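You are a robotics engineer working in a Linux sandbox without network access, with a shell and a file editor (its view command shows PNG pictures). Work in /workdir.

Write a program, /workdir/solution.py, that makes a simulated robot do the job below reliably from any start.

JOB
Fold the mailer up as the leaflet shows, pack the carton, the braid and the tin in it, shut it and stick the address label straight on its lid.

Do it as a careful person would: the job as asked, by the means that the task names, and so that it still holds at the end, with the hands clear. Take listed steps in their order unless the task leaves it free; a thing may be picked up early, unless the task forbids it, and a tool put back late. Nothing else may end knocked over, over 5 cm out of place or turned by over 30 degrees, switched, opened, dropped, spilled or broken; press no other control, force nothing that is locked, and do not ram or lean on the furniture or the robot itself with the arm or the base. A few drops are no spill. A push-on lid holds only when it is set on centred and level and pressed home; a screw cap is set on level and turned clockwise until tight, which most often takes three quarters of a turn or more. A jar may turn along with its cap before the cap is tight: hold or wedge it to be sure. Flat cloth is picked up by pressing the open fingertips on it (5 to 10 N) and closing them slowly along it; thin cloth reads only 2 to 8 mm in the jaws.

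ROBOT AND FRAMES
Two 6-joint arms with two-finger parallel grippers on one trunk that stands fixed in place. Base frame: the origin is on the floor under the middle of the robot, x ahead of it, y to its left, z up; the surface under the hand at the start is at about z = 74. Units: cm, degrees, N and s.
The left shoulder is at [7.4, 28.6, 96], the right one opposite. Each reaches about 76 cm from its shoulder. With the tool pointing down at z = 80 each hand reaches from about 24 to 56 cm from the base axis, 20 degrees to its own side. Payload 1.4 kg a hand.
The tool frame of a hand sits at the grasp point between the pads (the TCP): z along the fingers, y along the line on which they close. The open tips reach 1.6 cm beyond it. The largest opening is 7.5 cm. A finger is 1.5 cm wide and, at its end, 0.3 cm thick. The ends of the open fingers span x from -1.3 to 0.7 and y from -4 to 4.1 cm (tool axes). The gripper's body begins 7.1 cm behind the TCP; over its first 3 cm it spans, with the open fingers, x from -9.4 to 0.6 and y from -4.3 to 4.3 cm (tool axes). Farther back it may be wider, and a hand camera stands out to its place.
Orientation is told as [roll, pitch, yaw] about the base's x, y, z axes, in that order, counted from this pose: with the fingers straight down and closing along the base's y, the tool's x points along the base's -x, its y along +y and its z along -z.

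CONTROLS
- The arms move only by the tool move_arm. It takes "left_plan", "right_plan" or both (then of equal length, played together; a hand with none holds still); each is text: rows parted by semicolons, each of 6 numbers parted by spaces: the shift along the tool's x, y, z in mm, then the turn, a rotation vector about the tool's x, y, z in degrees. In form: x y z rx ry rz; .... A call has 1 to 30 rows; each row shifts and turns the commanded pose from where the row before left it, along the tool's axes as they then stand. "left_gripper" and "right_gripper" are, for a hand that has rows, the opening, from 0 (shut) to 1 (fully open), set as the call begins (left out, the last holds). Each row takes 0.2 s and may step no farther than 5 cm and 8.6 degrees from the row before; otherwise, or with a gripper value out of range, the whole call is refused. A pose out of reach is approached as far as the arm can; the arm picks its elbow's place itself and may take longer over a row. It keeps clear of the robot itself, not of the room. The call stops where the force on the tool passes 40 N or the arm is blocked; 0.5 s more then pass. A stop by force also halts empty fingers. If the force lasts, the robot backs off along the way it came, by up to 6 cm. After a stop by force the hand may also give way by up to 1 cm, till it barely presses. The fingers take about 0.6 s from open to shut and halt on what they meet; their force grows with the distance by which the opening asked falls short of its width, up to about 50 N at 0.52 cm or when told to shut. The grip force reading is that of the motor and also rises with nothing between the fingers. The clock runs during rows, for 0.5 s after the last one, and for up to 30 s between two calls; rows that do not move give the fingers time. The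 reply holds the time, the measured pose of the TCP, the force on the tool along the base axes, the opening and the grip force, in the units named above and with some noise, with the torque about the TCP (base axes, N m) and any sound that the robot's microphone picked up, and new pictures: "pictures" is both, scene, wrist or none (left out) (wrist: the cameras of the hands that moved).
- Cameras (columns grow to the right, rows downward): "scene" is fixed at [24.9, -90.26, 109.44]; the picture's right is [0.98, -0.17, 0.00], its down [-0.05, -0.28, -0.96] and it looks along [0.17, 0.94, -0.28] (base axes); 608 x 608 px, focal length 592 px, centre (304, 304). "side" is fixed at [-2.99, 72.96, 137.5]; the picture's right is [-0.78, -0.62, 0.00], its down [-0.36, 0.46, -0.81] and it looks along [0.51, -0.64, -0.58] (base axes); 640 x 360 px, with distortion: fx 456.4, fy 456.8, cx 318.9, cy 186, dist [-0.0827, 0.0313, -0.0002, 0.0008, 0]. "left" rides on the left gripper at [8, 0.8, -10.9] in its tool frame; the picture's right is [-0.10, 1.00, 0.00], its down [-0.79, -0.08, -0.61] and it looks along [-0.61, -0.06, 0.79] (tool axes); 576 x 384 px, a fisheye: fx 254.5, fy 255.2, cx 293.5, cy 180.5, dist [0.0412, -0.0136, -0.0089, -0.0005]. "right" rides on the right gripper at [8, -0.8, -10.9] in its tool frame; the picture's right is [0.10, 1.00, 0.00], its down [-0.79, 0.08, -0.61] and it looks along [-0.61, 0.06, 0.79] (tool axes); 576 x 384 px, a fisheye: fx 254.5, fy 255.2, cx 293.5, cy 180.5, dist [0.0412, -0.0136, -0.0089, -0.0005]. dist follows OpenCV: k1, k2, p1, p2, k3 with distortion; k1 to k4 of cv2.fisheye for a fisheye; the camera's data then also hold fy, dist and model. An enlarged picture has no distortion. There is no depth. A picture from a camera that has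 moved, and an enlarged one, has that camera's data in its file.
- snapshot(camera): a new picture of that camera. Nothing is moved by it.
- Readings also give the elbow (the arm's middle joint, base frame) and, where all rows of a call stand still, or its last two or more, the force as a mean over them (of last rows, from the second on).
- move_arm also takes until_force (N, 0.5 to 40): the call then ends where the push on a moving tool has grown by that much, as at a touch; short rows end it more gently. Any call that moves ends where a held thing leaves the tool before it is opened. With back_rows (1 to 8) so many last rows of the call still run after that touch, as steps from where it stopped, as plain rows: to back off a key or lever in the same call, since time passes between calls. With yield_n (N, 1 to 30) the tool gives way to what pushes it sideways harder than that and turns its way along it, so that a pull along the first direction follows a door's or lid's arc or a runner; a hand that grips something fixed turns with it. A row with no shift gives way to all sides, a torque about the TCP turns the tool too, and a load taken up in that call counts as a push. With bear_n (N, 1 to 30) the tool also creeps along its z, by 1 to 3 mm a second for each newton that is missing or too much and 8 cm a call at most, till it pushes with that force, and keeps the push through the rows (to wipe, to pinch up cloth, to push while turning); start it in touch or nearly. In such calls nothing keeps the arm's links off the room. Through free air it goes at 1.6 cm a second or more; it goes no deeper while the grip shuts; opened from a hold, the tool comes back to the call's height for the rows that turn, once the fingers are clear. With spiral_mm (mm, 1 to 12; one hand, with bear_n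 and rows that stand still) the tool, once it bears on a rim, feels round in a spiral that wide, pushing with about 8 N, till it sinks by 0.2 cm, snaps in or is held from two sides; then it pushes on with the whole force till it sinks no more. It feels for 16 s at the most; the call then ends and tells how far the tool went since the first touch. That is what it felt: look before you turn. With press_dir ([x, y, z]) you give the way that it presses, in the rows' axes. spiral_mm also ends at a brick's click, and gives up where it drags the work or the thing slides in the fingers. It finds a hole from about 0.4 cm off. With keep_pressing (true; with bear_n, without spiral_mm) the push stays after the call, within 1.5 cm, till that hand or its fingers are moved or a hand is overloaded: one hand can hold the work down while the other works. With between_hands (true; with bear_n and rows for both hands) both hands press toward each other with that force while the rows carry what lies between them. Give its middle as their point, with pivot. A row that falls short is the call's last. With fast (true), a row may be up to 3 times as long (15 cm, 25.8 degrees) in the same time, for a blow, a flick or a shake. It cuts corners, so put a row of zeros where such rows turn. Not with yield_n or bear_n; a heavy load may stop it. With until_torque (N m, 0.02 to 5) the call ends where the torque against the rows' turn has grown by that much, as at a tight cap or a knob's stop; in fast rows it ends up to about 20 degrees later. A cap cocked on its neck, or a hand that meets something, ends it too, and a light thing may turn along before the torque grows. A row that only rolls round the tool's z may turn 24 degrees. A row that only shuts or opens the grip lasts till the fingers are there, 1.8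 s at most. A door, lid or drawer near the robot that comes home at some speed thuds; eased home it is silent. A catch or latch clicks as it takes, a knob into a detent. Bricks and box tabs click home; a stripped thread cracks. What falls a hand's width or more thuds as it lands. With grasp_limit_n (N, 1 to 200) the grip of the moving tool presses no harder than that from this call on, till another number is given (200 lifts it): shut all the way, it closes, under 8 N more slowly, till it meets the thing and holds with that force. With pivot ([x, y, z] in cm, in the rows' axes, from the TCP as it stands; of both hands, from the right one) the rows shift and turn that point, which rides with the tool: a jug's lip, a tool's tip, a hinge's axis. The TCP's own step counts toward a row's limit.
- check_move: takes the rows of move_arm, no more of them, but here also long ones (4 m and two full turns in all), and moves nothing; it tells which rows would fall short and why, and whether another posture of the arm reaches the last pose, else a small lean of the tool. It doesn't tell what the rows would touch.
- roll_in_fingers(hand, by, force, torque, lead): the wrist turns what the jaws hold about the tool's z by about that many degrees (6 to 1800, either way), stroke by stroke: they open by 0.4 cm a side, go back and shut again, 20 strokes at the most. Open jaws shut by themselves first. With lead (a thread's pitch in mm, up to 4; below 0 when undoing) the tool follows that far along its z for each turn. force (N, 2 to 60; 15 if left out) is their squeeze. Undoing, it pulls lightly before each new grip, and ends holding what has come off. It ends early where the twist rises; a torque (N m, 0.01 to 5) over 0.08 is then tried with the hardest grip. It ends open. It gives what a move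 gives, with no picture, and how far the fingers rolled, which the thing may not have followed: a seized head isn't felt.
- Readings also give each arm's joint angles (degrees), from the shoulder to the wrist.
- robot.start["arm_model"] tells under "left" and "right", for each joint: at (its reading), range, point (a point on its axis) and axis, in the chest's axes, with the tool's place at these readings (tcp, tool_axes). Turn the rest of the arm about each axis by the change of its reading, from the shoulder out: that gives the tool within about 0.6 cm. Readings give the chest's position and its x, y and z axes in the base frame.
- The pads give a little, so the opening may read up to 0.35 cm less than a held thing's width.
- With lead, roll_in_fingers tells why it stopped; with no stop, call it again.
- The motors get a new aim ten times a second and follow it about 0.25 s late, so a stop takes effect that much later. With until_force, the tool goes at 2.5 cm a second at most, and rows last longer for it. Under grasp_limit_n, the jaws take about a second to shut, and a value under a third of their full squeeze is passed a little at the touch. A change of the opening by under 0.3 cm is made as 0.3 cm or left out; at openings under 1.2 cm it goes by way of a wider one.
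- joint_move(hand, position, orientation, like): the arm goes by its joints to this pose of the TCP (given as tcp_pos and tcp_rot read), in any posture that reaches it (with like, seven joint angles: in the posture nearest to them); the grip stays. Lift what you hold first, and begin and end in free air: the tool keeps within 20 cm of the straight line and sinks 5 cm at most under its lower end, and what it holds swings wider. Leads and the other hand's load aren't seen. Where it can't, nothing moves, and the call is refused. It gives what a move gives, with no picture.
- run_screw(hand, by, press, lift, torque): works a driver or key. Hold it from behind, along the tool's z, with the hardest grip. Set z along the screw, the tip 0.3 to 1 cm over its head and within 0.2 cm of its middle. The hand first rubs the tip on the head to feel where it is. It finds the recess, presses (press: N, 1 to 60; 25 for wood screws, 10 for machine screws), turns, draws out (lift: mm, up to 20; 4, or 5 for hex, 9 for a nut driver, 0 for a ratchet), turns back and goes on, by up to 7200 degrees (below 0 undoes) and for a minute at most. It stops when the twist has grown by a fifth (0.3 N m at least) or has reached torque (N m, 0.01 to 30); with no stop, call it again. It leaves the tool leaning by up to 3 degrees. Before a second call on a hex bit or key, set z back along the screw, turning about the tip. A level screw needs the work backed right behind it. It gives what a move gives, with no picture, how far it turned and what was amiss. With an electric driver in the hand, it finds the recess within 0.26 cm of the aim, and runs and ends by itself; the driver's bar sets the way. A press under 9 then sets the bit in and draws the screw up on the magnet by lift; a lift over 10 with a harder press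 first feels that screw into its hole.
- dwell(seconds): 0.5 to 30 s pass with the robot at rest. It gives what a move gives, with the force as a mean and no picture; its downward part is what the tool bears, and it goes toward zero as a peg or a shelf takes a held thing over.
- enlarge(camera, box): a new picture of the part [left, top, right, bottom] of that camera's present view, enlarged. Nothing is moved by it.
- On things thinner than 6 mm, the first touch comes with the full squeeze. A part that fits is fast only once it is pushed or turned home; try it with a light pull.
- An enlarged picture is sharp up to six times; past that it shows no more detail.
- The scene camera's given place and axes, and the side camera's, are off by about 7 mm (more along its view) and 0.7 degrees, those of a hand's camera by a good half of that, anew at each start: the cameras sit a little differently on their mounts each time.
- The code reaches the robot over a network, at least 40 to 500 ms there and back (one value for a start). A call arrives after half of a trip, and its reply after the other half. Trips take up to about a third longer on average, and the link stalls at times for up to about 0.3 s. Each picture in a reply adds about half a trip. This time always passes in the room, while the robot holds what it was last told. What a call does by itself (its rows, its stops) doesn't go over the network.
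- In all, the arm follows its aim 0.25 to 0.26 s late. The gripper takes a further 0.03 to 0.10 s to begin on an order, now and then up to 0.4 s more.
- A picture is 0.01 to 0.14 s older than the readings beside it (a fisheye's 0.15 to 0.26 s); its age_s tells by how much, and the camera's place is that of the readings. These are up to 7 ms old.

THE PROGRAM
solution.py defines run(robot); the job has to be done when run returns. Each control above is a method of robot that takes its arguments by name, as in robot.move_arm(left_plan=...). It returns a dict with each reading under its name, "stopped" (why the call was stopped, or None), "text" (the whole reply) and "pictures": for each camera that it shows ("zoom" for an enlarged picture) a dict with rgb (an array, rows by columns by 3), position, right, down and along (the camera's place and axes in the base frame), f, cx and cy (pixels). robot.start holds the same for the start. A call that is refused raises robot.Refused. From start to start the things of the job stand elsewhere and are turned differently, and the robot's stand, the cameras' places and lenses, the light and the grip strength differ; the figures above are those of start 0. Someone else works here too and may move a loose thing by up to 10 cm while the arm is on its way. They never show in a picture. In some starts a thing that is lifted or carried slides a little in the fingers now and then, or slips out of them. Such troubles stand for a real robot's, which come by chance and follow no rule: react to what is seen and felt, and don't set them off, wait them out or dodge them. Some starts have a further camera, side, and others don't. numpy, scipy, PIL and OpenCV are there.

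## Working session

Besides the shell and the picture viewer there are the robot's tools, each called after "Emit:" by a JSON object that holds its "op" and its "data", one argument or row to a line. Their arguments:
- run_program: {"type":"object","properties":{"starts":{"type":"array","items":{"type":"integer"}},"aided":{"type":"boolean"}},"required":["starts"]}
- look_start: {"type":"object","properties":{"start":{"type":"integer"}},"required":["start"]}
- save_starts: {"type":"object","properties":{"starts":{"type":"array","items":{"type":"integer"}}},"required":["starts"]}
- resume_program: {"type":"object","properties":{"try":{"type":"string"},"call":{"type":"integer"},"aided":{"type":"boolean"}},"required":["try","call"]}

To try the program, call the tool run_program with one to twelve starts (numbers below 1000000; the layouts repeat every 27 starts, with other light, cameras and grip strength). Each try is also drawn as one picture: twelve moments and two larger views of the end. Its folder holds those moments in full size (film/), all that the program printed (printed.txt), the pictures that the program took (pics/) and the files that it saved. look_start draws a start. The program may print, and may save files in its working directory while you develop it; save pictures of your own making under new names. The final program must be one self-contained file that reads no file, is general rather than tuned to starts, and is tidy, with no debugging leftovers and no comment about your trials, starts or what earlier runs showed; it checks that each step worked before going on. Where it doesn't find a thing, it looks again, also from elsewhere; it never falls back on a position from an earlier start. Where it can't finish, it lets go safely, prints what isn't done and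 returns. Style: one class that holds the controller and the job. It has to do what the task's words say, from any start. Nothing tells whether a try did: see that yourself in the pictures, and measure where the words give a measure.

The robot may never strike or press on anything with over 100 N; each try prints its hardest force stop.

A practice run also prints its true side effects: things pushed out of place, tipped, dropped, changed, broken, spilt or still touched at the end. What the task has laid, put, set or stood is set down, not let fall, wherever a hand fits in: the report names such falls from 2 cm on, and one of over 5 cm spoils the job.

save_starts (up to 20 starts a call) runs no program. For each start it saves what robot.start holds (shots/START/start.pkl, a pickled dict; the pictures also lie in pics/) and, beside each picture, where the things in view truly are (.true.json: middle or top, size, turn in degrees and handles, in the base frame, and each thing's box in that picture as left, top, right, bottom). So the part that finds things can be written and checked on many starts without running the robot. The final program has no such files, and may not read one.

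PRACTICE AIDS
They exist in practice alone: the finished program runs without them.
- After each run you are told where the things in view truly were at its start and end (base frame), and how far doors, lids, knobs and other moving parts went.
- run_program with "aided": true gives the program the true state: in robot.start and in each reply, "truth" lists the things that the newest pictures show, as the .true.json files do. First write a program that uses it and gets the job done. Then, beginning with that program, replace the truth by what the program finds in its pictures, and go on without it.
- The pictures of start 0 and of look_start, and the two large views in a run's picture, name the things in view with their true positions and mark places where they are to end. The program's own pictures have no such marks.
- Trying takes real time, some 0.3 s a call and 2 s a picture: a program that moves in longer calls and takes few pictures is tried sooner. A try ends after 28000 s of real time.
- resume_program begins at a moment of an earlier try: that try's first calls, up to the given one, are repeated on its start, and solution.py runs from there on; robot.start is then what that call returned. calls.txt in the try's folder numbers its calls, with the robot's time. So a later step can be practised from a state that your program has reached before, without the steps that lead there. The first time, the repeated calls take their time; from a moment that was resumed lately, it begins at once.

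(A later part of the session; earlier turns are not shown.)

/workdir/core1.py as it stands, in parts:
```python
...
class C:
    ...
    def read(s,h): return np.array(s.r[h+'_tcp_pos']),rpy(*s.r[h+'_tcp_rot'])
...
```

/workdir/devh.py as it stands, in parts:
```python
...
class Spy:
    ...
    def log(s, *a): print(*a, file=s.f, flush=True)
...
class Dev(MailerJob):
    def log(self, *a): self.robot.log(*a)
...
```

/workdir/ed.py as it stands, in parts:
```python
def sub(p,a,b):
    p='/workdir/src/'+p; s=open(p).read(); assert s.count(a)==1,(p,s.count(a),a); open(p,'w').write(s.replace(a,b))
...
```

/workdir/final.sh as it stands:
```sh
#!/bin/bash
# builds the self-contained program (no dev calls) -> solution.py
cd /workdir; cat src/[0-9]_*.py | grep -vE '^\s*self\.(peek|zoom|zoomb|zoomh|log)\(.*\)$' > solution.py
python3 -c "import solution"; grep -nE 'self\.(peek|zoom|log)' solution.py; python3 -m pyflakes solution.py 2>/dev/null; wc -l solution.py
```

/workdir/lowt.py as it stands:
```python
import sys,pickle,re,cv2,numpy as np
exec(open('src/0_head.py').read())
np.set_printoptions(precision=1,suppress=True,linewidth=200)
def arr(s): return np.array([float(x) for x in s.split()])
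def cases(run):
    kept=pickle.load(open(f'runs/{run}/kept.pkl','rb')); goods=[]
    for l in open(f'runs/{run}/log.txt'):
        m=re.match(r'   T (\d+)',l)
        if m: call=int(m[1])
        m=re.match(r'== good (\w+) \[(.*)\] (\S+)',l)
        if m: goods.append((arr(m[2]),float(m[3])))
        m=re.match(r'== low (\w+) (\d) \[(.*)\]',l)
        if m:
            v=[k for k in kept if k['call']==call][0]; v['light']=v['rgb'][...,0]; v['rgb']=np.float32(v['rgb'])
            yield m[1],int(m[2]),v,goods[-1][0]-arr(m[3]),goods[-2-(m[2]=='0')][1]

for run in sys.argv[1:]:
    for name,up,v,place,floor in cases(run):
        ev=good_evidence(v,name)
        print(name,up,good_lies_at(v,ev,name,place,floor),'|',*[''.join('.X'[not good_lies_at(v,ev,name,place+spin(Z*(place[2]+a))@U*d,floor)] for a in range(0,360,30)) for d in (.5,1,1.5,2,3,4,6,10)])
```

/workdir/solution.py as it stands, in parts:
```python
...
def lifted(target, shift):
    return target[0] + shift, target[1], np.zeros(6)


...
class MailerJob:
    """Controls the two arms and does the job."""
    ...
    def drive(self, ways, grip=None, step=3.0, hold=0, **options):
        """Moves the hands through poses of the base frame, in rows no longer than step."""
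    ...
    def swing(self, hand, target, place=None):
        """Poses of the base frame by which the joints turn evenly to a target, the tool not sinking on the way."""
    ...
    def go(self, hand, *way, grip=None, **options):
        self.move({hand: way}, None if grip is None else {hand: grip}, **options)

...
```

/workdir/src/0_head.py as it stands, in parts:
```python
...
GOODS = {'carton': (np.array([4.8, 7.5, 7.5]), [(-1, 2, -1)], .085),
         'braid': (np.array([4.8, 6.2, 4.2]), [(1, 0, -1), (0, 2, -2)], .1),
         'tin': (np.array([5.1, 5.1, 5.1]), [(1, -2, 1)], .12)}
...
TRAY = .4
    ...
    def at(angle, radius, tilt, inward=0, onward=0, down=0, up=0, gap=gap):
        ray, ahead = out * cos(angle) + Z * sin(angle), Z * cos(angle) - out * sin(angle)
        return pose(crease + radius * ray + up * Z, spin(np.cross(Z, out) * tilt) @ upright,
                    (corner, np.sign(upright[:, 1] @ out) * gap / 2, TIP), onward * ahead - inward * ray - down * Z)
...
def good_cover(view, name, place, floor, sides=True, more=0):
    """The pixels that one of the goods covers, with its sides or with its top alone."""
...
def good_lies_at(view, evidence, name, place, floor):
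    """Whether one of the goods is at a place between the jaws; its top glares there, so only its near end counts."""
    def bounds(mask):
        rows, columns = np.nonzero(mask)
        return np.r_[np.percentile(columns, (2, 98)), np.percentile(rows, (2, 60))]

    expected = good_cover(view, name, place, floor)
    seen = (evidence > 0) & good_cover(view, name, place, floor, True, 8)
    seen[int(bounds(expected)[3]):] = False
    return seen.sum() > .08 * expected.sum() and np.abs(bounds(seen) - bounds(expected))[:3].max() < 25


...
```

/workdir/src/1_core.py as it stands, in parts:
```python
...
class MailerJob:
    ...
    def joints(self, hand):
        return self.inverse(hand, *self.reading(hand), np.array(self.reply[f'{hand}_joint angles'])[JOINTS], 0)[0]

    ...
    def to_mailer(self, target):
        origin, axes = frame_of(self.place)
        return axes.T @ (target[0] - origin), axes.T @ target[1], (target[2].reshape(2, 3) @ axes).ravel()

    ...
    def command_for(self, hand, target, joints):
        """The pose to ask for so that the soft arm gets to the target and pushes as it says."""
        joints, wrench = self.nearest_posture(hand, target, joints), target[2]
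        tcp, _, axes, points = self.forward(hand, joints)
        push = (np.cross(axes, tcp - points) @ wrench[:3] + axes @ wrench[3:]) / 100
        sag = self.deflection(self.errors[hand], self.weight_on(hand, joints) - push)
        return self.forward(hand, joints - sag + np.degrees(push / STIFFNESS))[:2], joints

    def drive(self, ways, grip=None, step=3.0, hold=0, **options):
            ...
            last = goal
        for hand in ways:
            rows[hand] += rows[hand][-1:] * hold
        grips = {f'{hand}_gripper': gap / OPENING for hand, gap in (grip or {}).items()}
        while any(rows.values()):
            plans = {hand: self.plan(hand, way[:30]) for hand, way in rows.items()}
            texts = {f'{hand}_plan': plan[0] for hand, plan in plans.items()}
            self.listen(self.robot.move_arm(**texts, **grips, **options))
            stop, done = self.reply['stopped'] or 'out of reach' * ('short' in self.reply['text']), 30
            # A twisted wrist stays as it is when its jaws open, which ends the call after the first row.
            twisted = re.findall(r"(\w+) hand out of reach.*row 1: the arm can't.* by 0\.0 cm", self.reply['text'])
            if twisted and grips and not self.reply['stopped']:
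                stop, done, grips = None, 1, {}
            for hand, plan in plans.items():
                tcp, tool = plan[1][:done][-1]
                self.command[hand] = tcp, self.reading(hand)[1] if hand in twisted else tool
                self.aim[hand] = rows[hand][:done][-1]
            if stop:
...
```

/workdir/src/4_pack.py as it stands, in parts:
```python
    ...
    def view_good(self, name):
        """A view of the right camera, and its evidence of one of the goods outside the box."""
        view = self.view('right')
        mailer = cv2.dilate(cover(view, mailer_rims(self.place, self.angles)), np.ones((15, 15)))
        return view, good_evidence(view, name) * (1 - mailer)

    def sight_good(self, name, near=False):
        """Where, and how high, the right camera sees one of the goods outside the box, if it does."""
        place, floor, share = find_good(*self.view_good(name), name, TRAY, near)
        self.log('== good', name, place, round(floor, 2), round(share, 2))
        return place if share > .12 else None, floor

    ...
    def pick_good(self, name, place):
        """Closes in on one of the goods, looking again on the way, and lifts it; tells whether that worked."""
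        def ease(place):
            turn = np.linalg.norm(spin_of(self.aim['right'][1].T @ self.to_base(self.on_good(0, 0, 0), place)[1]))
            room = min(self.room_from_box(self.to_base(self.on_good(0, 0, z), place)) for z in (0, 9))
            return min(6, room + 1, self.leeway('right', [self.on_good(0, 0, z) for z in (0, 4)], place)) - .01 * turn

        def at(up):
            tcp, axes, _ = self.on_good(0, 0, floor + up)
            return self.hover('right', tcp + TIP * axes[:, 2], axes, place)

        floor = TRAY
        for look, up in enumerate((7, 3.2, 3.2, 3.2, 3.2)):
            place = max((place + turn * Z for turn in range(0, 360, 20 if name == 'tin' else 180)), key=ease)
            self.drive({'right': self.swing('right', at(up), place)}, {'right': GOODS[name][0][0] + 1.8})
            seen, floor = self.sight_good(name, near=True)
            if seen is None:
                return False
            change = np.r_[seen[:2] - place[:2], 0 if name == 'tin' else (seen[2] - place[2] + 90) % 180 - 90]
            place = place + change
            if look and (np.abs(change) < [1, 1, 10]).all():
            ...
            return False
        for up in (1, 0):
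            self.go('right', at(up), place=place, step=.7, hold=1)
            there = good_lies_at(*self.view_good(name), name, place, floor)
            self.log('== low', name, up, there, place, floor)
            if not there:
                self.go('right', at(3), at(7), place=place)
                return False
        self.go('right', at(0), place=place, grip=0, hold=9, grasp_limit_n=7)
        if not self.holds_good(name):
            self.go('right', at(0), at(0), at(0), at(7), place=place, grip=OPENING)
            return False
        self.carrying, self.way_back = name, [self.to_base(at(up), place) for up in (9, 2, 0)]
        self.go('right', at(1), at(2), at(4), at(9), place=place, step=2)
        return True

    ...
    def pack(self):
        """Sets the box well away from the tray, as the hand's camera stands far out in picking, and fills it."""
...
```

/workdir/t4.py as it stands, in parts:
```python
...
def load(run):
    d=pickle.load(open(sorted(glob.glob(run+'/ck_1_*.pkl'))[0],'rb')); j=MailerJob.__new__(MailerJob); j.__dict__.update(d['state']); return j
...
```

View /workdir/v/m.png

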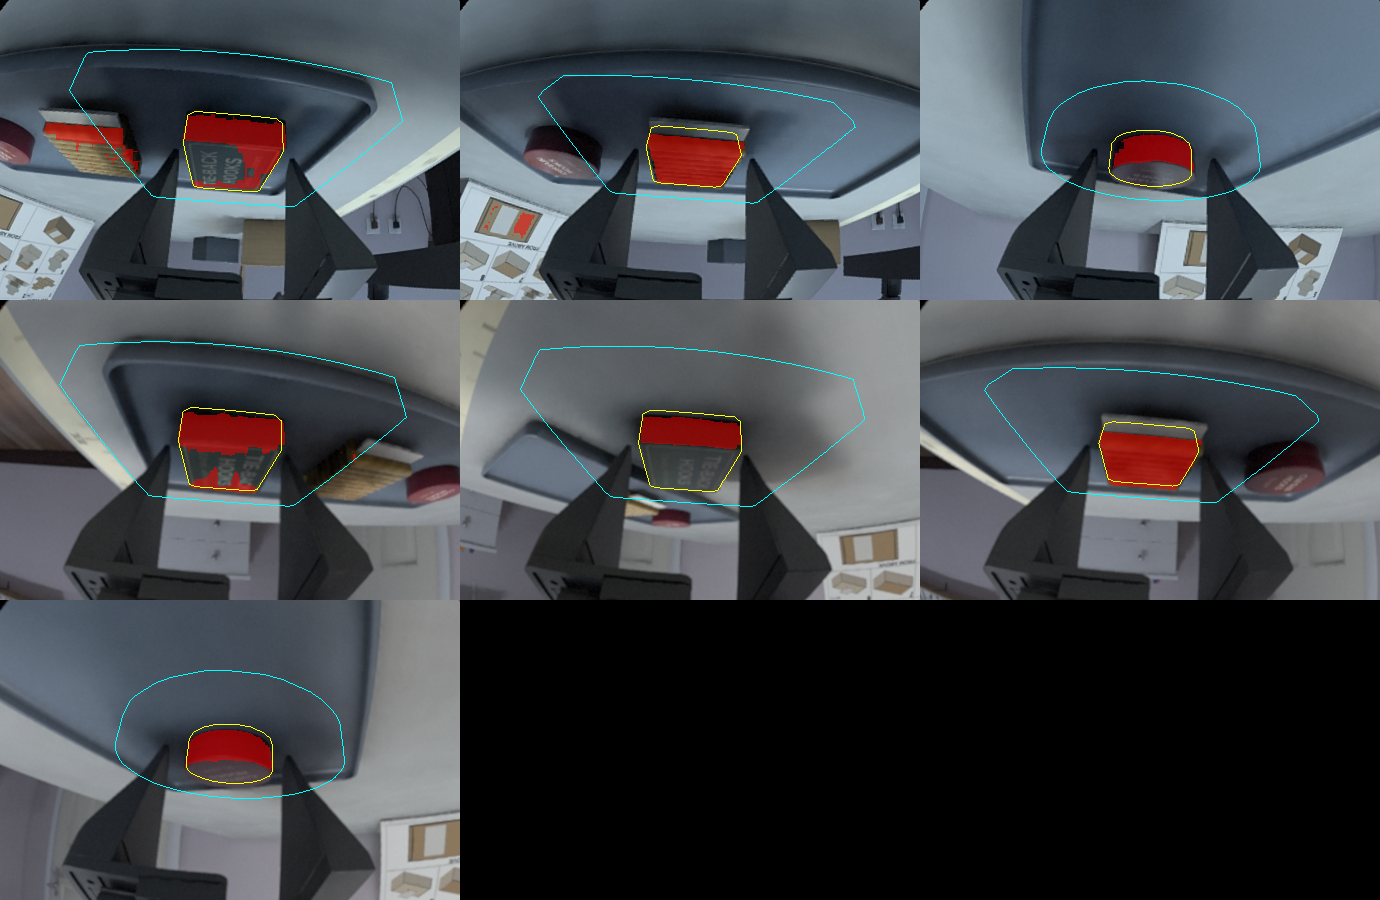

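```bash
cd /workdir && python3 - <<'E'
from ed import *
sub('0_head.py', """    expected = good_cover(view, name, place, floor)
    seen = (evidence > 0) & good_cover(view, name, place, floor, True, 8)
""", """    expected, blobs = good_cover(view, name, place, floor), ndimage.label(evidence > 0)[0]
    seen = np.isin(blobs, blobs[expected]) & (blobs > 0)
""")
s=open('src/4_pack.py').read()
a=s.index("        floor = TRAY\n        for look, up"); b=s.index("        self.go('right', at(0), place=place, grip=0, hold=9")
s=s[:a]+'''        def stays():
            for up in (1, 0):
                self.go('right', at(up), place=place, step=.7, hold=1)
                there = good_lies_at(*self.view_good(name), name, place, floor)
                self.log('== low', name, up, there, place, floor)
                if not there:
                    self.go('right', at(3.2), place=place)
                    return False
            return True

        floor, steady = TRAY, False
        for look, up in enumerate([7] + [3.2] * 6):
            place = max((place + turn * Z for turn in range(0, 360, 20 if name == 'tin' else 180)), key=ease)
            self.drive({'right': self.swing('right', at(up), place)}, {'right': GOODS[name][0][0] + 1.8})
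            seen, floor = self.sight_good(name, near=True)
            if seen is None:
                return False
            change = np.r_[seen[:2] - place[:2], 0 if name == 'tin' else (seen[2] - place[2] + 90) % 180 - 90]
            place, was_steady, steady = place + change, steady, look and (np.abs(change) < [1, 1, 10]).all()
            if steady and (was_steady or stays()):
                break
        else:
            return False
        self.go('right', at(0), place=place, step=.7)
'''+s[b:]
s=s.replace('"""Closes in on one of the goods, looking again on the way, and lifts it; tells whether that worked."""','"""Closes in on one of the goods, looking again all the way down, and lifts it; tells whether that worked."""')
open('src/4_pack.py','w').write(s)
E
python3 lowt.py 138_start1063 138_start1064; awk 'length>120' src/*.py
cat > exp.py <<'E'
def fooled(job):
    real = MailerJob.sight_good; st = {}
    def sight(self, name, near=False):
        p, f = real(self, name, near)
        st[name] = st.get(name, 0) + 1
        if near and st[name] in (2, 3) and p is not None and name != 'tin':
            p = p + {'carton': (-3.2, 0, 0), 'braid': (2, 3, 0)}[name]
        return p, f
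    Dev.sight_good = sight
    lies = good_lies_at
    globals()['good_lies_at'] = lambda v, e, name, *a: name != 'tin' and lies(v, e, name, *a)
E
./b.sh "$(sed 's/pack;.*/x;/' stages1.txt | sed 's/x;$/pack/')"; python3 - <<'E'
s=open('/workdir/solution.py').read()
s=s.replace("'pack']","'fooled(job) or job.pack()']")
open('/workdir/solution.py','w').write(s)
E
```

```text
carton 1 True | ............ ............ XX....XX...X XXX..XXXXX.X XXXXXXXXXXXX XXXXXXXXXXXX XXXXXXXXXXXX .XXXXXXXXXXX
carton 0 True | ............ ............ XX...XXX...X XXX..XXXXX.X XXXXXXXXXXXX XXXXXXXXXXXX XXXXXXXXXXXX .XXXXXXXXXXX
braid 1 True | ............ ............ XX....X....X XXX..XXX.X.X XXX..XXXXXXX XXXXXXXXXXXX XXXXXXXXXXXX XXXXXXXXXXXX
braid 0 True | ............ ............ XX....X....X XXX..XXX.XXX XXX..XXXXXXX XXX.XXXXXXXX XXXXXXXXXXXX XXXXXXXXXXXX
tin 1 True | ............ ............ X..........X XX....XXX.XX XXX..XXXXXXX XXXXXXXXXXXX XXXXXXXXXXXX XXXXXXXXXXXX
tin 0 True | ............ ............ X......X..XX XX....XXX.XX XXX..XXXXXXX XXX.XXXXXXXX XXXXXXXXXXXX XXXXXXXXXXXX
carton 1 True | ............ ............ XX...XXX...X XXX..XXXXXXX XXXXXXXXXXXX XXXXXXXXXXXX XXXXXXXXXXXX XXXXXXXXXXXX
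carton 0 True | ............ ............ XX...XXX...X XXX..XXXXXXX XXXXXXXXXXXX XXXXXXXXXXXX XXX.XXXXXXXX XXX.XXXXXXXX
carton 1 True | ............ ............ XX....XX...X XXX..XXXXXXX XXXXXXXXXXXX XXXXXXXXXXXX XXXXXXXXXXXX XXXXXXXXXXXX
carton 0 True | ............ ............ XX...XXX...X XXX..XXXXXXX XXX.XXXXXXXX XXXXXXXXXXXX XXXXXXXXXXXX XXXXXXXXXXXX
braid 1 True | ............ ............ XX....X....X XXX..XXX.XXX XXX.XXXXXXXX XXXXXXXXXXXX XXXXXXXXXXXX XXXXXXXXXXXX
braid 0 True | ............ ............ XX...XXX.X.X XXX..XXXXXXX XXX.XXXXXXXX XXX.XXXXXXXX XXXXXXXXXXXX XXXXXXXXXXXX
tin 1 True | ............ ............ X.....XX...X XX...XXXXXXX XXX..XXXXXXX XXXXXXXXXXXX XXXXXXXXXXXX XXXXXXXXXXXX
tin 0 True | ............ ............ X.....XX...X XX...XXXXXXX XXX.XXXXXXXX XXXXXXXXXXXX XXXXXXXXXXXX XXXXXXXXXXXX
```

Emit:
{"op": "resume_program", "data": {
  "try": "138_start1063",
  "call": 239,
  "aided": true
}}

```text
start 1063: the program ran to its end; ended at 637 s after 95 calls; force stops 0; side effects: none; picture: runs/140_start1063/film.png
truly, at the start (base frame, cm): mailer middle [45.7, 12.0, 74.1], turned -77.0 degrees; carton middle [45.9, -23.8, 75.2], turned -96.0 degrees; mailer inside top [46.1, 12.1, 74.3], turned -77.0 degrees; braid middle [54.0, -25.1, 75.2], turned -103.0 degrees; tin middle [62.2, -26.5, 75.2], turned -91.0 degrees; address label middle [49.6, 46.2, 81.5], turned -121.0 degrees; mailer front wall middle [37.2, 10.0, 74.1], turned to 0.0 degrees (shut 90.0, open 0.0); mailer left front ear middle [34.7, 21.0, 74.1], turned to -0.0 degrees (shut 90.0, open 0.0); mailer right front ear middle [39.9, -0.9, 74.1], turned to -0.0 degrees (shut 90.0, open 0.0); mailer left outer wall middle [42.7, 24.7, 74.1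], turned to -0.0 degrees (shut 90.0, open 0.0); mailer left wall top middle [41.8, 28.5, 74.1], turned to 0.0 degrees (shut 90.0, open 0.0); mailer right outer wall middle [48.7, -0.6, 74.1], turned to -0.0 degrees (shut 90.0, open 0.0); mailer back wall middle [54.3, 14.0, 74.1], turned to -0.0 degrees (shut 90.0, open 0.0); mailer left inner wall middle [40.9, 32.3, 74.1], turned to 0.0 degrees (shut 90.0, open 0.0); mailer right wall top middle [49.6, -4.5, 74.1], turned to 0.0 degrees (shut 90.0, open 0.0); mailer left back ear middle [51.6, 25.0, 74.1], turned to 0.0 degrees (shut 90.0, open 0.0)
truly, at the end (base frame, cm): mailer middle [39.3, 12.0, 74.1], turned -88.0 degrees; carton middle [39.5, 14.8, 75.1], turned -178.0 degrees; mailer inside top [39.7, 12.0, 74.3], turned -88.0 degrees; braid middle [39.1, 8.9, 75.1], turned -178.0 degrees; tin middle [39.3, 14.6, 76.7], turned -99.0 degrees; address label middle [49.6, 46.2, 81.5], turned -121.0 degrees; mailer right wall top middle [39.6, 3.0, 81.4], turned to 93.1 degrees (shut 90.0, open 0.0); mailer right lid wing middle [44.9, 1.3, 86.3], turned to 0.3 degrees (shut 90.0, open 0.0); mailer right front ear middle [36.7, 2.9, 77.7], turned to 89.5 degrees (shut 90.0, open 0.0); mailer right outer wall middle [39.6, 2.6, 77.8], turned to 89.6 degrees (shut 90.0, open 0.0); mailer right inner wall middle [39.6, 3.3, 77.9], turned to 86.3 degrees (shut 90.0, open 0.0); mailer right back ear middle [42.5, 3.1, 77.7], turned to 89.5 degrees (shut 90.0, open 0.0); mailer tuck flap middle [44.7, 12.1, 94.7], turned to -0.0 degrees (shut 90.0, open 0.0); mailer lid middle [44.6, 12.1, 86.4], turned to -0.1 degrees (shut 90.0, open 0.0); mailer left lid wing middle [44.2, 23.0, 86.3], turned to 0.2 degrees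 (shut 90.0, open 0.0); mailer front wall middle [34.1, 11.8, 77.8], turned to 89.3 degrees (shut 90.0, open 0.0)
truly, parts that move: mailer front wall turns from 90 (shut) to 0 (open) degrees: 0 at the start, 0 to 89.3 on the way, 89.3 at the end; mailer left front ear turns from 90 (shut) to 0 (open) degrees: -0 at the start, -0 to 89.5 on the way, 89.5 at the end; mailer right front ear turns from 90 (shut) to 0 (open) degrees: -0 at the start, -0 to 89.5 on the way, 89.5 at the end; mailer left outer wall turns from 90 (shut) to 0 (open) degrees: -0 at the start, -0 to 89.6 on the way, 89.6 at the end; mailer left wall top turns from 90 (shut) to 0 (open) degrees: 0 at the start, 0 to 86.9 on the way, 86.9 at the end; mailer right outer wall turns from 90 (shut) to 0 (open) degrees: -0 at the start, -0 to 90 on the way, 89.6 at the end; mailer back wall turns from 90 (shut) to 0 (open) degrees: -0 at the start, -0 to 89.2 on the way, 89.2 at the end; mailer left inner wall turns from 90 (shut) to 0 (open) degrees: 0 at the start, 0 to 92.6 on the way, 92.6 at the end
```

```bash
cd /workdir && : > exp.py; ./final.sh; grep -v "^   T" runs/140*/log.txt | cut -c1-170 | grep "== low\|ERR\|inside\|== good\|== end\|trouble"
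```

```text
1939 solution.py
== good carton [  46.15  -23.8  -185.6 ] 0.4 0.92
== good carton [ 45.82 -23.34  -6.9 ] 0.05 0.84
== good carton [  45.83  -22.9  -186.01] 0.3 0.46
== low carton 1 False [ 42.63 -22.9   -6.01] 0.30200000000000005
== good carton [  45.86  -22.81 -184.35] 0.1 0.56
== good carton [  45.68  -23.21 -185.36] 0.15 0.71
== low carton 1 True [ 45.68 -23.21  -5.36] 0.154
== low carton 0 True [ 45.68 -23.21  -5.36] 0.154
== inside carton [-3.8   0.78] 0.5192461007770106 0.92
== good braid [ 54.6 -25.  -10. ] 0.4 0.64
== good braid [ 53.8  -24.93 -13.5 ] -0.4 0.79
== good braid [ 53.76 -24.76 -13.36] -0.35 0.78
== low braid 1 False [ 55.76 -21.76 -13.36] -0.3460000000000001
== good braid [ 53.66 -25.01 -13.29] 0.25 0.79
== good braid [ 53.86 -24.11 -13.  ] -0.3 0.74
== low braid 1 True [ 53.86 -24.11 -13.  ] -0.29800000000000004
== low braid 0 True [ 53.86 -24.11 -13.  ] -0.29800000000000004
== inside braid [1.79 0.28] 1.2214386820282215 0.51
== good tin [ 62.4  -26.35   0.  ] 0.4 0.84
== good tin [ 62.24 -26.3    0.  ] -0.25 0.85
== good tin [ 62.39 -26.3    0.  ] -0.4 0.47
== low tin 1 False [ 62.39 -26.3  280.  ] -0.4
== good tin [ 62.63 -25.91   0.  ] -0.4 0.4
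== inside tin [-4.37  0.86] 88.15255969153141 0.89
== end at call 334 real 151
```

```bash
cd /workdir && python3 - <<'E'
from ed import *
sub('1_core.py', """            stop, done = self.reply['stopped'] or 'out of reach' * ('short' in self.reply['text']), 30
""", """            stop, done = self.reply['stopped'] or '\\n'.join(re.findall('.*short.*', self.reply['text'])), 30
""")
sub('1_core.py', """ by 0\\.0 cm", self.reply['text'])
            if twisted and grips and not self.reply['stopped']:
""", """ by 0\\.0 cm", stop)
            if twisted and grips:
""")
E
cat src/[0-8]_*.py devh.py > solution.py; cat >> solution.py <<'E'
def run(robot):
    s0 = pickle.load(open(sorted(glob.glob('/workdir/shots/*/start.pkl'))[0], 'rb'))
    robot.start.setdefault('arm_model', s0['arm_model'])
    job = Dev(Spy(robot)); job.place = np.array([38.5, 0, -90.])
    here = lifted(job.to_mailer(job.aim['right']), 0)
    job.command['right'] = job.command_for('right', job.aim['right'], job.joints('right'))[0]
    job.go('right', here, here, here, lifted(here, (0, -1.5, 8.5)), grip=3, step=2.5)
    print(job.robot.calls, job.reply['right_tcp_pos'], job.reply['right_tcp_rot'], job.reply['right_finger_gap'])
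E
```

```text
(no output)
```

Emit:
{"op": "resume_program", "data": {
  "try": "133_start1063",
  "call": 181
}}

```text
start 1063: the program ran to its end; ended at 375 s after 2 calls; force stops 0; side effects: none; picture: runs/141_start1063/film.png
truly, at the start (base frame, cm): mailer middle [45.7, 12.0, 74.1], turned -77.0 degrees; carton middle [45.9, -23.8, 75.2], turned -96.0 degrees; mailer inside top [46.1, 12.1, 74.3], turned -77.0 degrees; braid middle [54.0, -25.1, 75.2], turned -103.0 degrees; tin middle [62.2, -26.5, 75.2], turned -91.0 degrees; address label middle [49.6, 46.2, 81.5], turned -121.0 degrees; mailer front wall middle [37.2, 10.0, 74.1], turned to 0.0 degrees (shut 90.0, open 0.0); mailer left front ear middle [34.7, 21.0, 74.1], turned to -0.0 degrees (shut 90.0, open 0.0); mailer right front ear middle [39.9, -0.9, 74.1], turned to -0.0 degrees (shut 90.0, open 0.0); mailer left outer wall middle [42.7, 24.7, 74.1], turned to -0.0 degrees (shut 90.0, open 0.0); mailer left wall top middle [41.8, 28.5, 74.1], turned to 0.0 degrees (shut 90.0, open 0.0); mailer right outer wall middle [48.7, -0.6, 74.1], turned to -0.0 degrees (shut 90.0, open 0.0); mailer back wall middle [54.3, 14.0, 74.1], turned to -0.0 degrees (shut 90.0, open 0.0); mailer left inner wall middle [40.9, 32.3, 74.1], turned to 0.0 degrees (shut 90.0, open 0.0); mailer right wall top middle [49.6, -4.5, 74.1], turned to 0.0 degrees (shut 90.0, open 0.0); mailer left back ear middle [51.6, 25.0, 74.1], turned to 0.0 degrees (shut 90.0, open 0.0)
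truly, at the end (base frame, cm): mailer middle [39.4, 0.6, 74.1], turned -91.0 degrees; carton middle [45.9, -23.8, 75.2], turned -96.0 degrees; mailer inside top [39.8, 0.6, 74.3], turned -91.0 degrees; braid middle [54.0, -25.1, 75.2], turned -103.0 degrees; tin middle [62.2, -26.5, 75.2], turned -91.0 degrees; address label middle [49.6, 46.2, 81.5], turned -121.0 degrees; mailer right wall top middle [39.2, -8.4, 81.4], turned to 93.1 degrees (shut 90.0, open 0.0); mailer right lid wing middle [44.8, -10.3, 86.3], turned to 0.4 degrees (shut 90.0, open 0.0); mailer right front ear middle [36.3, -8.4, 77.7], turned to 89.4 degrees (shut 90.0, open 0.0); mailer right outer wall middle [39.2, -8.7, 77.8], turned to 89.6 degrees (shut 90.0, open 0.0); mailer right inner wall middle [39.2, -8.0, 77.9], turned to 86.4 degrees (shut 90.0, open 0.0); mailer right back ear middle [42.2, -8.4, 77.7], turned to 89.4 degrees (shut 90.0, open 0.0); mailer left lid wing middle [45.1, 11.4, 86.3], turned to 0.1 degrees (shut 90.0, open 0.0); mailer lid middle [45.0, 0.5, 86.4], turned to -0.3 degrees (shut 90.0, open 0.0); mailer front wall middle [34.1, 0.7, 77.8], turned to 88.6 degrees (shut 90.0, open 0.0); mailer left front ear middle [36.5, 9.4, 77.7], turned to 96.8 degrees (shut 90.0, open 0.0)
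truly, parts that move: mailer front wall turns from 90 (shut) to 0 (open) degrees: 0 at the start, 0 to 88.6 on the way, 88.6 at the end; mailer left front ear turns from 90 (shut) to 0 (open) degrees: -0 at the start, -0 to 96.8 on the way, 96.8 at the end; mailer right front ear turns from 90 (shut) to 0 (open) degrees: -0 at the start, -0 to 89.4 on the way, 89.4 at the end; mailer left outer wall turns from 90 (shut) to 0 (open) degrees: -0 at the start, -0 to -0 on the way, -0 at the end; mailer left wall top turns from 90 (shut) to 0 (open) degrees: 0 at the start, 0 to 0 on the way, 0 at the end; mailer right outer wall turns from 90 (shut) to 0 (open) degrees: -0 at the start, -0 to 89.7 on the way, 89.6 at the end; mailer back wall turns from 90 (shut) to 0 (open) degrees: -0 at the start, -0 to 88.1 on the way, 88 at the end; mailer left inner wall turns from 90 (shut) to 0 (open) degrees: 0 at the start, 0 to 0 on the way, 0 at the end
2 [36.1, -8.03, 87.66] [8.5, -35.7, -7.3] 2.98
```

```bash
cd /workdir && ./final.sh; awk 'length>120' solution.py; cat runs/141*/log.txt; cp -r src src_141
```

```text
1939 solution.py
2 r t 375.2 aim [ 7.45 -1.32 12.41] err [ 0.97 -0.72 -0.5 ] rot [-0.3 -0.5  0.3] F [ 0.  1. -3.] g 2.98 0.0  
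```

Emit:
{"op": "run_program", "data": {
  "starts": [1068,1069,1070,1071,1072]
}}

```text
start 1068: the program ran to its end; ended at 676 s after 384 calls; force stops 0; side effects: none; picture: runs/142_start1068/film.png
truly, at the start (base frame, cm): mailer middle [47.8, 5.3, 74.1], turned -64.0 degrees; carton middle [58.6, -28.9, 75.2], turned 96.0 degrees; mailer inside top [48.1, 5.5, 74.3], turned -64.0 degrees; braid middle [50.4, -29.3, 75.2], turned 89.0 degrees; tin middle [42.1, -29.8, 75.2], turned 101.0 degrees; address label middle [50.3, 43.8, 81.5], turned -76.0 degrees; mailer left front ear middle [35.1, 11.7, 74.1], turned to -0.0 degrees (shut 90.0, open 0.0); mailer left outer wall middle [42.1, 17.0, 74.1], turned to -0.0 degrees (shut 90.0, open 0.0); mailer left wall top middle [40.4, 20.6, 74.1], turned to 0.0 degrees (shut 90.0, open 0.0); mailer left inner wall middle [38.7, 24.1, 74.1], turned to 0.0 degrees (shut 90.0, open 0.0); mailer front wall middle [39.9, 1.5, 74.1], turned to 0.0 degrees (shut 90.0, open 0.0); mailer left back ear middle [50.7, 19.2, 74.1], turned to 0.0 degrees (shut 90.0, open 0.0); mailer back wall middle [55.7, 9.1, 74.1], turned to -0.0 degrees (shut 90.0, open 0.0); mailer right front ear middle [44.9, -8.6, 74.1], turned to -0.0 degrees (shut 90.0, open 0.0); mailer left lid wing middle [58.7, 22.6, 74.1], turned to 0.0 degrees (shut 90.0, open 0.0); mailer right outer wall middle [53.4, -6.4, 74.1], turned to -0.0 degrees (shut 90.0, open 0.0)
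truly, at the end (base frame, cm): mailer middle [43.0, 4.4, 74.1], turned -86.0 degrees; carton middle [43.5, 7.4, 75.1], turned -176.0 degrees; mailer inside top [43.4, 4.5, 74.3], turned -86.0 degrees; braid middle [43.3, 1.5, 75.1], turned 4.0 degrees; tin middle [42.9, 7.4, 76.7], turned 95.0 degrees; address label middle [43.4, 2.8, 81.4], turned -86.0 degrees; mailer right wall top middle [43.7, -4.6, 81.5], turned to 84.1 degrees (shut 90.0, open 0.0); mailer right front ear middle [40.8, -4.8, 77.7], turned to 89.5 degrees (shut 90.0, open 0.0); mailer right lid wing middle [43.8, -3.1, 78.6], turned to 102.9 degrees (shut 90.0, open 0.0); mailer right outer wall middle [43.7, -4.9, 77.8], turned to 89.7 degrees (shut 90.0, open 0.0); mailer right inner wall middle [43.7, -4.2, 78.0], turned to 95.3 degrees (shut 90.0, open 0.0); mailer right back ear middle [46.5, -4.3, 77.6], turned to 89.5 degrees (shut 90.0, open 0.0); mailer left wall top middle [42.3, 13.4, 81.5], turned to 86.4 degrees (shut 90.0, open 0.0); mailer lid middle [43.0, 4.4, 81.2], turned to 91.5 degrees (shut 90.0, open 0.0); mailer left outer wall middle [42.3, 13.8, 77.8], turned to 89.6 degrees (shut 90.0, open 0.0); mailer left front ear middle [39.4, 13.2, 77.7], turned to 89.5 degrees (shut 90.0, open 0.0)
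truly, parts that move: mailer left front ear turns from 90 (shut) to 0 (open) degrees: -0 at the start, -45.8 to 172 on the way, 89.5 at the end; mailer left outer wall turns from 90 (shut) to 0 (open) degrees: -0 at the start, -0 to 90.4 on the way, 89.6 at the end; mailer left wall top turns from 90 (shut) to 0 (open) degrees: 0 at the start, 0 to 99.2 on the way, 86.4 at the end; mailer left inner wall turns from 90 (shut) to 0 (open) degrees: 0 at the start, 0 to 110.4 on the way, 93 at the end; mailer front wall turns from 90 (shut) to 0 (open) degrees: 0 at the start, 0 to 151.5 on the way, 89.3 at the end; mailer left back ear turns from 90 (shut) to 0 (open) degrees: 0 at the start, 0 to 172 on the way, 89.5 at the end; mailer back wall turns from 90 (shut) to 0 (open) degrees: -0 at the start, -0.1 to 91.1 on the way, 91 at the end; mailer right front ear turns from 90 (shut) to 0 (open) degrees: -0 at the start, -45.8 to 172 on the way, 89.5 at the end
The mailer is folded, packed, shut and labelled.

start 1069: the program ran to its end; ended at 720 s after 382 calls; force stops 0; side effects: none; picture: runs/142_start1069/film.png
truly, at the start (base frame, cm): mailer middle [43.4, -3.7, 74.1], turned -81.0 degrees; carton middle [60.0, -40.3, 75.2], turned 98.0 degrees; mailer inside top [43.8, -3.6, 74.3], turned -81.0 degrees; braid middle [51.9, -41.0, 75.2], turned 91.0 degrees; tin middle [43.6, -41.8, 75.2], turned 103.0 degrees; address label middle [48.0, 32.3, 81.5], turned -116.0 degrees; label feeder middle [51.6, 30.5, 77.7], turned -116.0 degrees; mailer right front ear middle [36.6, -16.1, 74.1], turned to -0.0 degrees (shut 90.0, open 0.0); mailer right inner wall middle [46.6, -24.3, 74.1], turned to 0.0 degrees (shut 90.0,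 open 0.0); mailer left inner wall middle [40.3, 17.0, 74.1], turned to 0.0 degrees (shut 90.0, open 0.0); mailer right wall top middle [46.0, -20.5, 74.1], turned to 0.0 degrees (shut 90.0, open 0.0); mailer right outer wall middle [45.4, -16.5, 74.1], turned to -0.0 degrees (shut 90.0, open 0.0); mailer front wall middle [34.8, -5.0, 74.1], turned to -0.0 degrees (shut 90.0, open 0.0); mailer left wall top middle [40.9, 13.1, 74.1], turned to 0.0 degrees (shut 90.0, open 0.0); order tray middle [51.9, -41.0, 74.6], turned 95.0 degrees; mailer left outer wall middle [41.5, 9.2, 74.1], turned to -0.0 degrees (shut 90.0, open 0.0)
truly, at the end (base frame, cm): mailer middle [42.0, -5.9, 74.1], turned -88.0 degrees; carton middle [42.8, -3.1, 75.1], turned -178.0 degrees; braid middle [42.7, -9.1, 75.1], turned -177.0 degrees; tin middle [42.6, -3.3, 76.7], turned 116.0 degrees; address label middle [42.3, -7.7, 81.4], turned -87.0 degrees; mailer right wall top middle [42.3, -15.0, 81.5], turned to 88.8 degrees (shut 90.0, open 0.0); mailer right front ear middle [39.4, -15.1, 77.7], turned to 89.7 degrees (shut 90.0, open 0.0); mailer right lid wing middle [42.5, -13.5, 78.6], turned to 102.9 degrees (shut 90.0, open 0.0); mailer right outer wall middle [42.3, -15.3, 77.8], turned to 89.6 degrees (shut 90.0, open 0.0); mailer right inner wall middle [42.3, -14.6, 77.9], turned to 90.6 degrees (shut 90.0, open 0.0); mailer right back ear middle [45.1, -14.8, 77.6], turned to 89.5 degrees (shut 90.0, open 0.0); mailer left wall top middle [41.6, 3.1, 81.4], turned to 93.5 degrees (shut 90.0, open 0.0); mailer lid middle [42.0, -5.9, 81.2], turned to 91.5 degrees (shut 90.0, open 0.0); mailer left outer wall middle [41.6, 3.4, 77.8], turned to 89.6 degrees (shut 90.0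, open 0.0); mailer left front ear middle [38.7, 2.9, 77.7], turned to 89.6 degrees (shut 90.0, open 0.0); mailer left inner wall middle [41.6, 2.7, 77.8], turned to 85.9 degrees (shut 90.0, open 0.0)
truly, parts that move: mailer right front ear turns from 90 (shut) to 0 (open) degrees: -0 at the start, -38.6 to 172 on the way, 89.7 at the end; mailer right inner wall turns from 90 (shut) to 0 (open) degrees: 0 at the start, 0 to 110.2 on the way, 90.6 at the end; mailer left inner wall turns from 90 (shut) to 0 (open) degrees: 0 at the start, 0 to 110 on the way, 85.9 at the end; mailer right wall top turns from 90 (shut) to 0 (open) degrees: 0 at the start, 0 to 99 on the way, 88.8 at the end; mailer right outer wall turns from 90 (shut) to 0 (open) degrees: -0 at the start, -0 to 90.5 on the way, 89.6 at the end; mailer front wall turns from 90 (shut) to 0 (open) degrees: -0 at the start, -0 to 149.7 on the way, 89.3 at the end; mailer left wall top turns from 90 (shut) to 0 (open) degrees: 0 at the start, 0 to 99.1 on the way, 93.5 at the end; mailer left outer wall turns from 90 (shut) to 0 (open) degrees: -0 at the start, -0 to 90.4 on the way, 89.6 at the end
The mailer is folded, packed, shut and labelled.

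start 1070: the program ran to its end; ended at 712 s after 389 calls; force stops 0; side effects: none; picture: runs/142_start1070/film.png
truly, at the start (base frame, cm): mailer middle [40.7, -9.7, 74.1], turned -37.0 degrees; carton middle [45.3, -36.3, 75.2], turned -123.0 degrees; mailer inside top [40.9, -9.4, 74.3], turned -37.0 degrees; braid middle [51.9, -41.1, 75.2], turned -130.0 degrees; tin middle [58.6, -46.0, 75.2], turned -118.0 degrees; address label middle [43.9, 29.1, 81.5], turned -56.0 degrees; mailer left wall top middle [27.2, 0.6, 74.1], turned to -0.0 degrees (shut 90.0, open 0.0); mailer left inner wall middle [24.1, 3.0, 74.1], turned to -0.0 degrees (shut 90.0, open 0.0); mailer left outer wall middle [30.4, -1.8, 74.1], turned to -0.0 degrees (shut 90.0, open 0.0); mailer left back ear middle [37.0, 4.0, 74.1], turned to 0.0 degrees (shut 90.0, open 0.0); mailer left front ear middle [26.5, -9.7, 74.1], turned to -0.0 degrees (shut 90.0, open 0.0); mailer front wall middle [35.4, -16.6, 74.1], turned to 0.0 degrees (shut 90.0, open 0.0); mailer right front ear middle [44.4, -23.4, 74.1], turned to -0.0 degrees (shut 90.0, open 0.0); mailer left lid wing middle [42.6, 10.7, 74.1], turned to 0.0 degrees (shut 90.0, open 0.0); mailer back wall middle [46.0, -2.7, 74.1], turned to -0.0 degrees (shut 90.0, open 0.0); mailer lid middle [51.3, 4.2, 74.1], turned to -0.0 degrees (shut 90.0, open 0.0)
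truly, at the end (base frame, cm): mailer middle [41.5, -5.2, 74.1], turned -90.0 degrees; carton middle [42.2, -2.6, 75.1], turned 177.0 degrees; mailer inside top [41.9, -5.2, 74.3], turned -90.0 degrees; braid middle [42.1, -8.3, 75.1], turned 179.0 degrees; tin middle [42.4, -2.4, 76.7], turned -106.0 degrees; address label middle [41.5, -7.2, 81.4], turned -91.0 degrees; mailer right wall top middle [41.5, -14.2, 81.4], turned to 92.8 degrees (shut 90.0, open 0.0); mailer right front ear middle [38.6, -14.2, 77.7], turned to 89.5 degrees (shut 90.0, open 0.0); mailer right lid wing middle [41.7, -12.8, 78.6], turned to 102.9 degrees (shut 90.0, open 0.0); mailer right outer wall middle [41.5, -14.6, 77.8], turned to 89.6 degrees (shut 90.0, open 0.0); mailer right inner wall middle [41.5, -13.9, 77.9], turned to 86.6 degrees (shut 90.0, open 0.0); mailer right back ear middle [44.3, -14.3, 77.6], turned to 89.5 degrees (shut 90.0, open 0.0); mailer left wall top middle [41.6, 3.8, 81.4], turned to 93.1 degrees (shut 90.0, open 0.0); mailer lid middle [41.5, -5.2, 81.2], turned to 91.5 degrees (shut 90.0, open 0.0); mailer left outer wall middle [41.6, 4.1, 77.8], turned to 89.6 degrees (shut 90.0, open 0.0); mailer left front ear middle [38.7, 3.8, 77.7], turned to 89.5 degrees (shut 90.0, open 0.0)
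truly, parts that move: mailer left wall top turns from 90 (shut) to 0 (open) degrees: -0 at the start, -0 to 99.3 on the way, 93.1 at the end; mailer left inner wall turns from 90 (shut) to 0 (open) degrees: -0 at the start, -0 to 110.7 on the way, 86.4 at the end; mailer left outer wall turns from 90 (shut) to 0 (open) degrees: -0 at the start, -0 to 90.4 on the way, 89.6 at the end; mailer left back ear turns from 90 (shut) to 0 (open) degrees: 0 at the start, 0 to 172 on the way, 89.5 at the end; mailer left front ear turns from 90 (shut) to 0 (open) degrees: -0 at the start, -27.9 to 172 on the way, 89.5 at the end; mailer front wall turns from 90 (shut) to 0 (open) degrees: 0 at the start, 0 to 147.1 on the way, 89.3 at the end; mailer right front ear turns from 90 (shut) to 0 (open) degrees: -0 at the start, -27.9 to 172 on the way, 89.5 at the end; mailer left lid wing turns from 90 (shut) to 0 (open) degrees: 0 at the start, 0 to 172 on the way, 103.2 at the end
The mailer is folded, packed, shut and labelled.

start 1071: the program ran to its end; ended at 790 s after 400 calls; force stops 0; side effects: none; picture: runs/142_start1071/film.png
truly, at the start (base frame, cm): mailer middle [44.4, 11.9, 74.1], turned -68.0 degrees; carton middle [37.1, -23.7, 75.2], turned -89.0 degrees; mailer inside top [44.8, 12.0, 74.3], turned -68.0 degrees; braid middle [45.3, -24.0, 75.2], turned -96.0 degrees; tin middle [53.6, -24.3, 75.2], turned -84.0 degrees; address label middle [40.7, 51.5, 81.5], turned -99.0 degrees; mailer left front ear middle [32.1, 19.0, 74.1], turned to -0.0 degrees (shut 90.0, open 0.0); mailer left outer wall middle [39.5, 23.9, 74.1], turned to -0.0 degrees (shut 90.0, open 0.0); mailer left wall top middle [38.0, 27.6, 74.1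], turned to 0.0 degrees (shut 90.0, open 0.0); mailer left inner wall middle [36.5, 31.2, 74.1], turned to 0.0 degrees (shut 90.0, open 0.0); mailer front wall middle [36.3, 8.6, 74.1], turned to 0.0 degrees (shut 90.0, open 0.0); mailer left back ear middle [48.1, 25.6, 74.1], turned to 0.0 degrees (shut 90.0, open 0.0); mailer back wall middle [52.6, 15.2, 74.1], turned to -0.0 degrees (shut 90.0, open 0.0); mailer right front ear middle [40.7, -1.8, 74.1], turned to -0.0 degrees (shut 90.0, open 0.0); mailer left lid wing middle [56.3, 28.5, 74.1], turned to 0.0 degrees (shut 90.0, open 0.0); mailer right outer wall middle [49.3, -0.2, 74.1], turned to -0.0 degrees (shut 90.0, open 0.0)
truly, at the end (base frame, cm): mailer middle [42.1, 8.0, 74.1], turned -102.0 degrees; carton middle [43.1, 10.5, 75.1], turned 170.0 degrees; mailer inside top [42.5, 7.9, 74.3], turned -102.0 degrees; braid middle [41.7, 4.6, 75.1], turned 168.0 degrees; tin middle [43.4, 10.3, 76.7], turned -106.0 degrees; address label middle [41.9, 5.9, 81.4], turned -102.0 degrees; mailer right wall top middle [40.2, -0.8, 81.4], turned to 91.5 degrees (shut 90.0, open 0.0); mailer right front ear middle [37.4, -0.2, 77.7], turned to 89.9 degrees (shut 90.0, open 0.0); mailer right lid wing middle [40.8, 0.5, 78.6], turned to 103.0 degrees (shut 90.0, open 0.0); mailer right outer wall middle [40.2, -1.2, 77.8], turned to 89.6 degrees (shut 90.0, open 0.0); mailer right inner wall middle [40.3, -0.5, 77.9], turned to 87.9 degrees (shut 90.0, open 0.0); mailer right back ear middle [43.0, -1.4, 77.6], turned to 89.5 degrees (shut 90.0, open 0.0); mailer left wall top middle [44.0, 16.8, 81.4], turned to 92.8 degrees (shut 90.0, open 0.0); mailer lid middle [42.2, 8.0, 81.2], turned to 91.5 degrees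 (shut 90.0, open 0.0); mailer left outer wall middle [44.1, 17.1, 77.8], turned to 89.7 degrees (shut 90.0, open 0.0); mailer left front ear middle [41.2, 17.4, 77.7], turned to 89.9 degrees (shut 90.0, open 0.0)
truly, parts that move: mailer left front ear turns from 90 (shut) to 0 (open) degrees: -0 at the start, -39.6 to 172 on the way, 89.9 at the end; mailer left outer wall turns from 90 (shut) to 0 (open) degrees: -0 at the start, -0 to 90.4 on the way, 89.7 at the end; mailer left wall top turns from 90 (shut) to 0 (open) degrees: 0 at the start, 0 to 99.3 on the way, 92.8 at the end; mailer left inner wall turns from 90 (shut) to 0 (open) degrees: 0 at the start, 0 to 110.6 on the way, 86.6 at the end; mailer front wall turns from 90 (shut) to 0 (open) degrees: 0 at the start, 0 to 149.9 on the way, 89.3 at the end; mailer left back ear turns from 90 (shut) to 0 (open) degrees: 0 at the start, 0 to 172 on the way, 89.5 at the end; mailer back wall turns from 90 (shut) to 0 (open) degrees: -0 at the start, -0 to 91.1 on the way, 91 at the end; mailer right front ear turns from 90 (shut) to 0 (open) degrees: -0 at the start, -39.6 to 172 on the way, 89.9 at the end
The mailer is folded, packed, shut and labelled.

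start 1072: the program ran to its end; ended at 679 s after 389 calls; force stops 0; side effects: none; picture: runs/142_start1072/film.png
truly, at the start (base frame, cm): mailer middle [41.7, -7.9, 74.1], turned -116.0 degrees; carton middle [38.6, -39.0, 75.2], turned -116.0 degrees; mailer inside top [42.1, -8.0, 74.3], turned -116.0 degrees; braid middle [45.7, -43.0, 75.2], turned -123.0 degrees; tin middle [53.0, -47.0, 75.2], turned -111.0 degrees; address label middle [48.8, 35.8, 81.5], turned -124.0 degrees; mailer front wall middle [33.9, -4.0, 74.1], turned to 0.0 degrees (shut 90.0, open 0.0); mailer left front ear middle [38.9, 6.1, 74.1], turned to -0.0 degrees (shut 90.0, open 0.0); mailer right front ear middle [29.0, -14.2, 74.1], turned to -0.0 degrees (shut 90.0, open 0.0); mailer right inner wall middle [32.5, -26.6, 74.1], turned to 0.0 degrees (shut 90.0, open 0.0); mailer left outer wall middle [47.5, 3.8, 74.1], turned to -0.0 degrees (shut 90.0, open 0.0); mailer right wall top middle [34.3, -23.1, 74.1], turned to 0.0 degrees (shut 90.0, open 0.0); mailer left wall top middle [49.2, 7.4, 74.1], turned to 0.0 degrees (shut 90.0, open 0.0); mailer right outer wall middle [36.0, -19.5, 74.1], turned to -0.0 degrees (shut 90.0, open 0.0); mailer left inner wall middle [50.9, 10.9, 74.1], turned to 0.0 degrees (shut 90.0, open 0.0); mailer back wall middle [49.7, -11.7, 74.1], turned to -0.0 degrees (shut 90.0, open 0.0)
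truly, at the end (base frame, cm): mailer middle [41.8, -1.9, 74.1], turned -109.0 degrees; carton middle [43.2, 0.4, 75.1], turned 161.0 degrees; mailer inside top [42.2, -2.0, 74.3], turned -109.0 degrees; braid middle [41.0, -5.0, 75.1], turned 160.0 degrees; tin middle [43.3, 0.6, 76.7], turned -101.0 degrees; address label middle [41.3, -3.9, 81.4], turned -109.0 degrees; mailer right wall top middle [38.8, -10.4, 81.5], turned to 86.8 degrees (shut 90.0, open 0.0); mailer right lid wing middle [39.5, -9.1, 78.6], turned to 102.8 degrees (shut 90.0, open 0.0); mailer right front ear middle [36.0, -9.4, 77.7], turned to 89.7 degrees (shut 90.0, open 0.0); mailer right outer wall middle [38.7, -10.7, 77.8], turned to 89.6 degrees (shut 90.0, open 0.0); mailer right inner wall middle [38.9, -10.0, 77.9], turned to 92.6 degrees (shut 90.0, open 0.0); mailer right back ear middle [41.4, -11.3, 77.6], turned to 89.5 degrees (shut 90.0, open 0.0); mailer left wall top middle [44.8, 6.6, 81.5], turned to 88.6 degrees (shut 90.0, open 0.0); mailer lid middle [41.8, -1.9, 81.2], turned to 91.5 degrees (shut 90.0, open 0.0); label feeder middle [52.1, 33.6, 77.7], turned -124.0 degrees; mailer left outer wall middle [44.9, 6.9, 77.8], turned to 89.6 degrees (shut 90.0, open 0.0)
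truly, parts that move: mailer front wall turns from 90 (shut) to 0 (open) degrees: 0 at the start, 0 to 146.2 on the way, 89.3 at the end; mailer left front ear turns from 90 (shut) to 0 (open) degrees: -0 at the start, -26.6 to 172 on the way, 89.7 at the end; mailer right front ear turns from 90 (shut) to 0 (open) degrees: -0 at the start, -26.6 to 172 on the way, 89.7 at the end; mailer right inner wall turns from 90 (shut) to 0 (open) degrees: 0 at the start, 0 to 106.7 on the way, 92.6 at the end; mailer left outer wall turns from 90 (shut) to 0 (open) degrees: -0 at the start, -0 to 90.4 on the way, 89.6 at the end; mailer right wall top turns from 90 (shut) to 0 (open) degrees: 0 at the start, 0 to 99 on the way, 86.8 at the end; mailer left wall top turns from 90 (shut) to 0 (open) degrees: 0 at the start, 0 to 99.3 on the way, 88.6 at the end; mailer right outer wall turns from 90 (shut) to 0 (open) degrees: -0 at the start, -0 to 90.4 on the way, 89.6 at the end
The mailer is folded, packed, shut and labelled.
```

```bash
cd /workdir && md5sum solution.py && diff -r src src_141 && echo "src unchanged" && grep -c "self.log\|self.peek\|self.zoom\|class Dev" solution.py
```

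```text
d46c33b31cd9392b1b6372d3e806fbc4  solution.py
src unchanged
0
```

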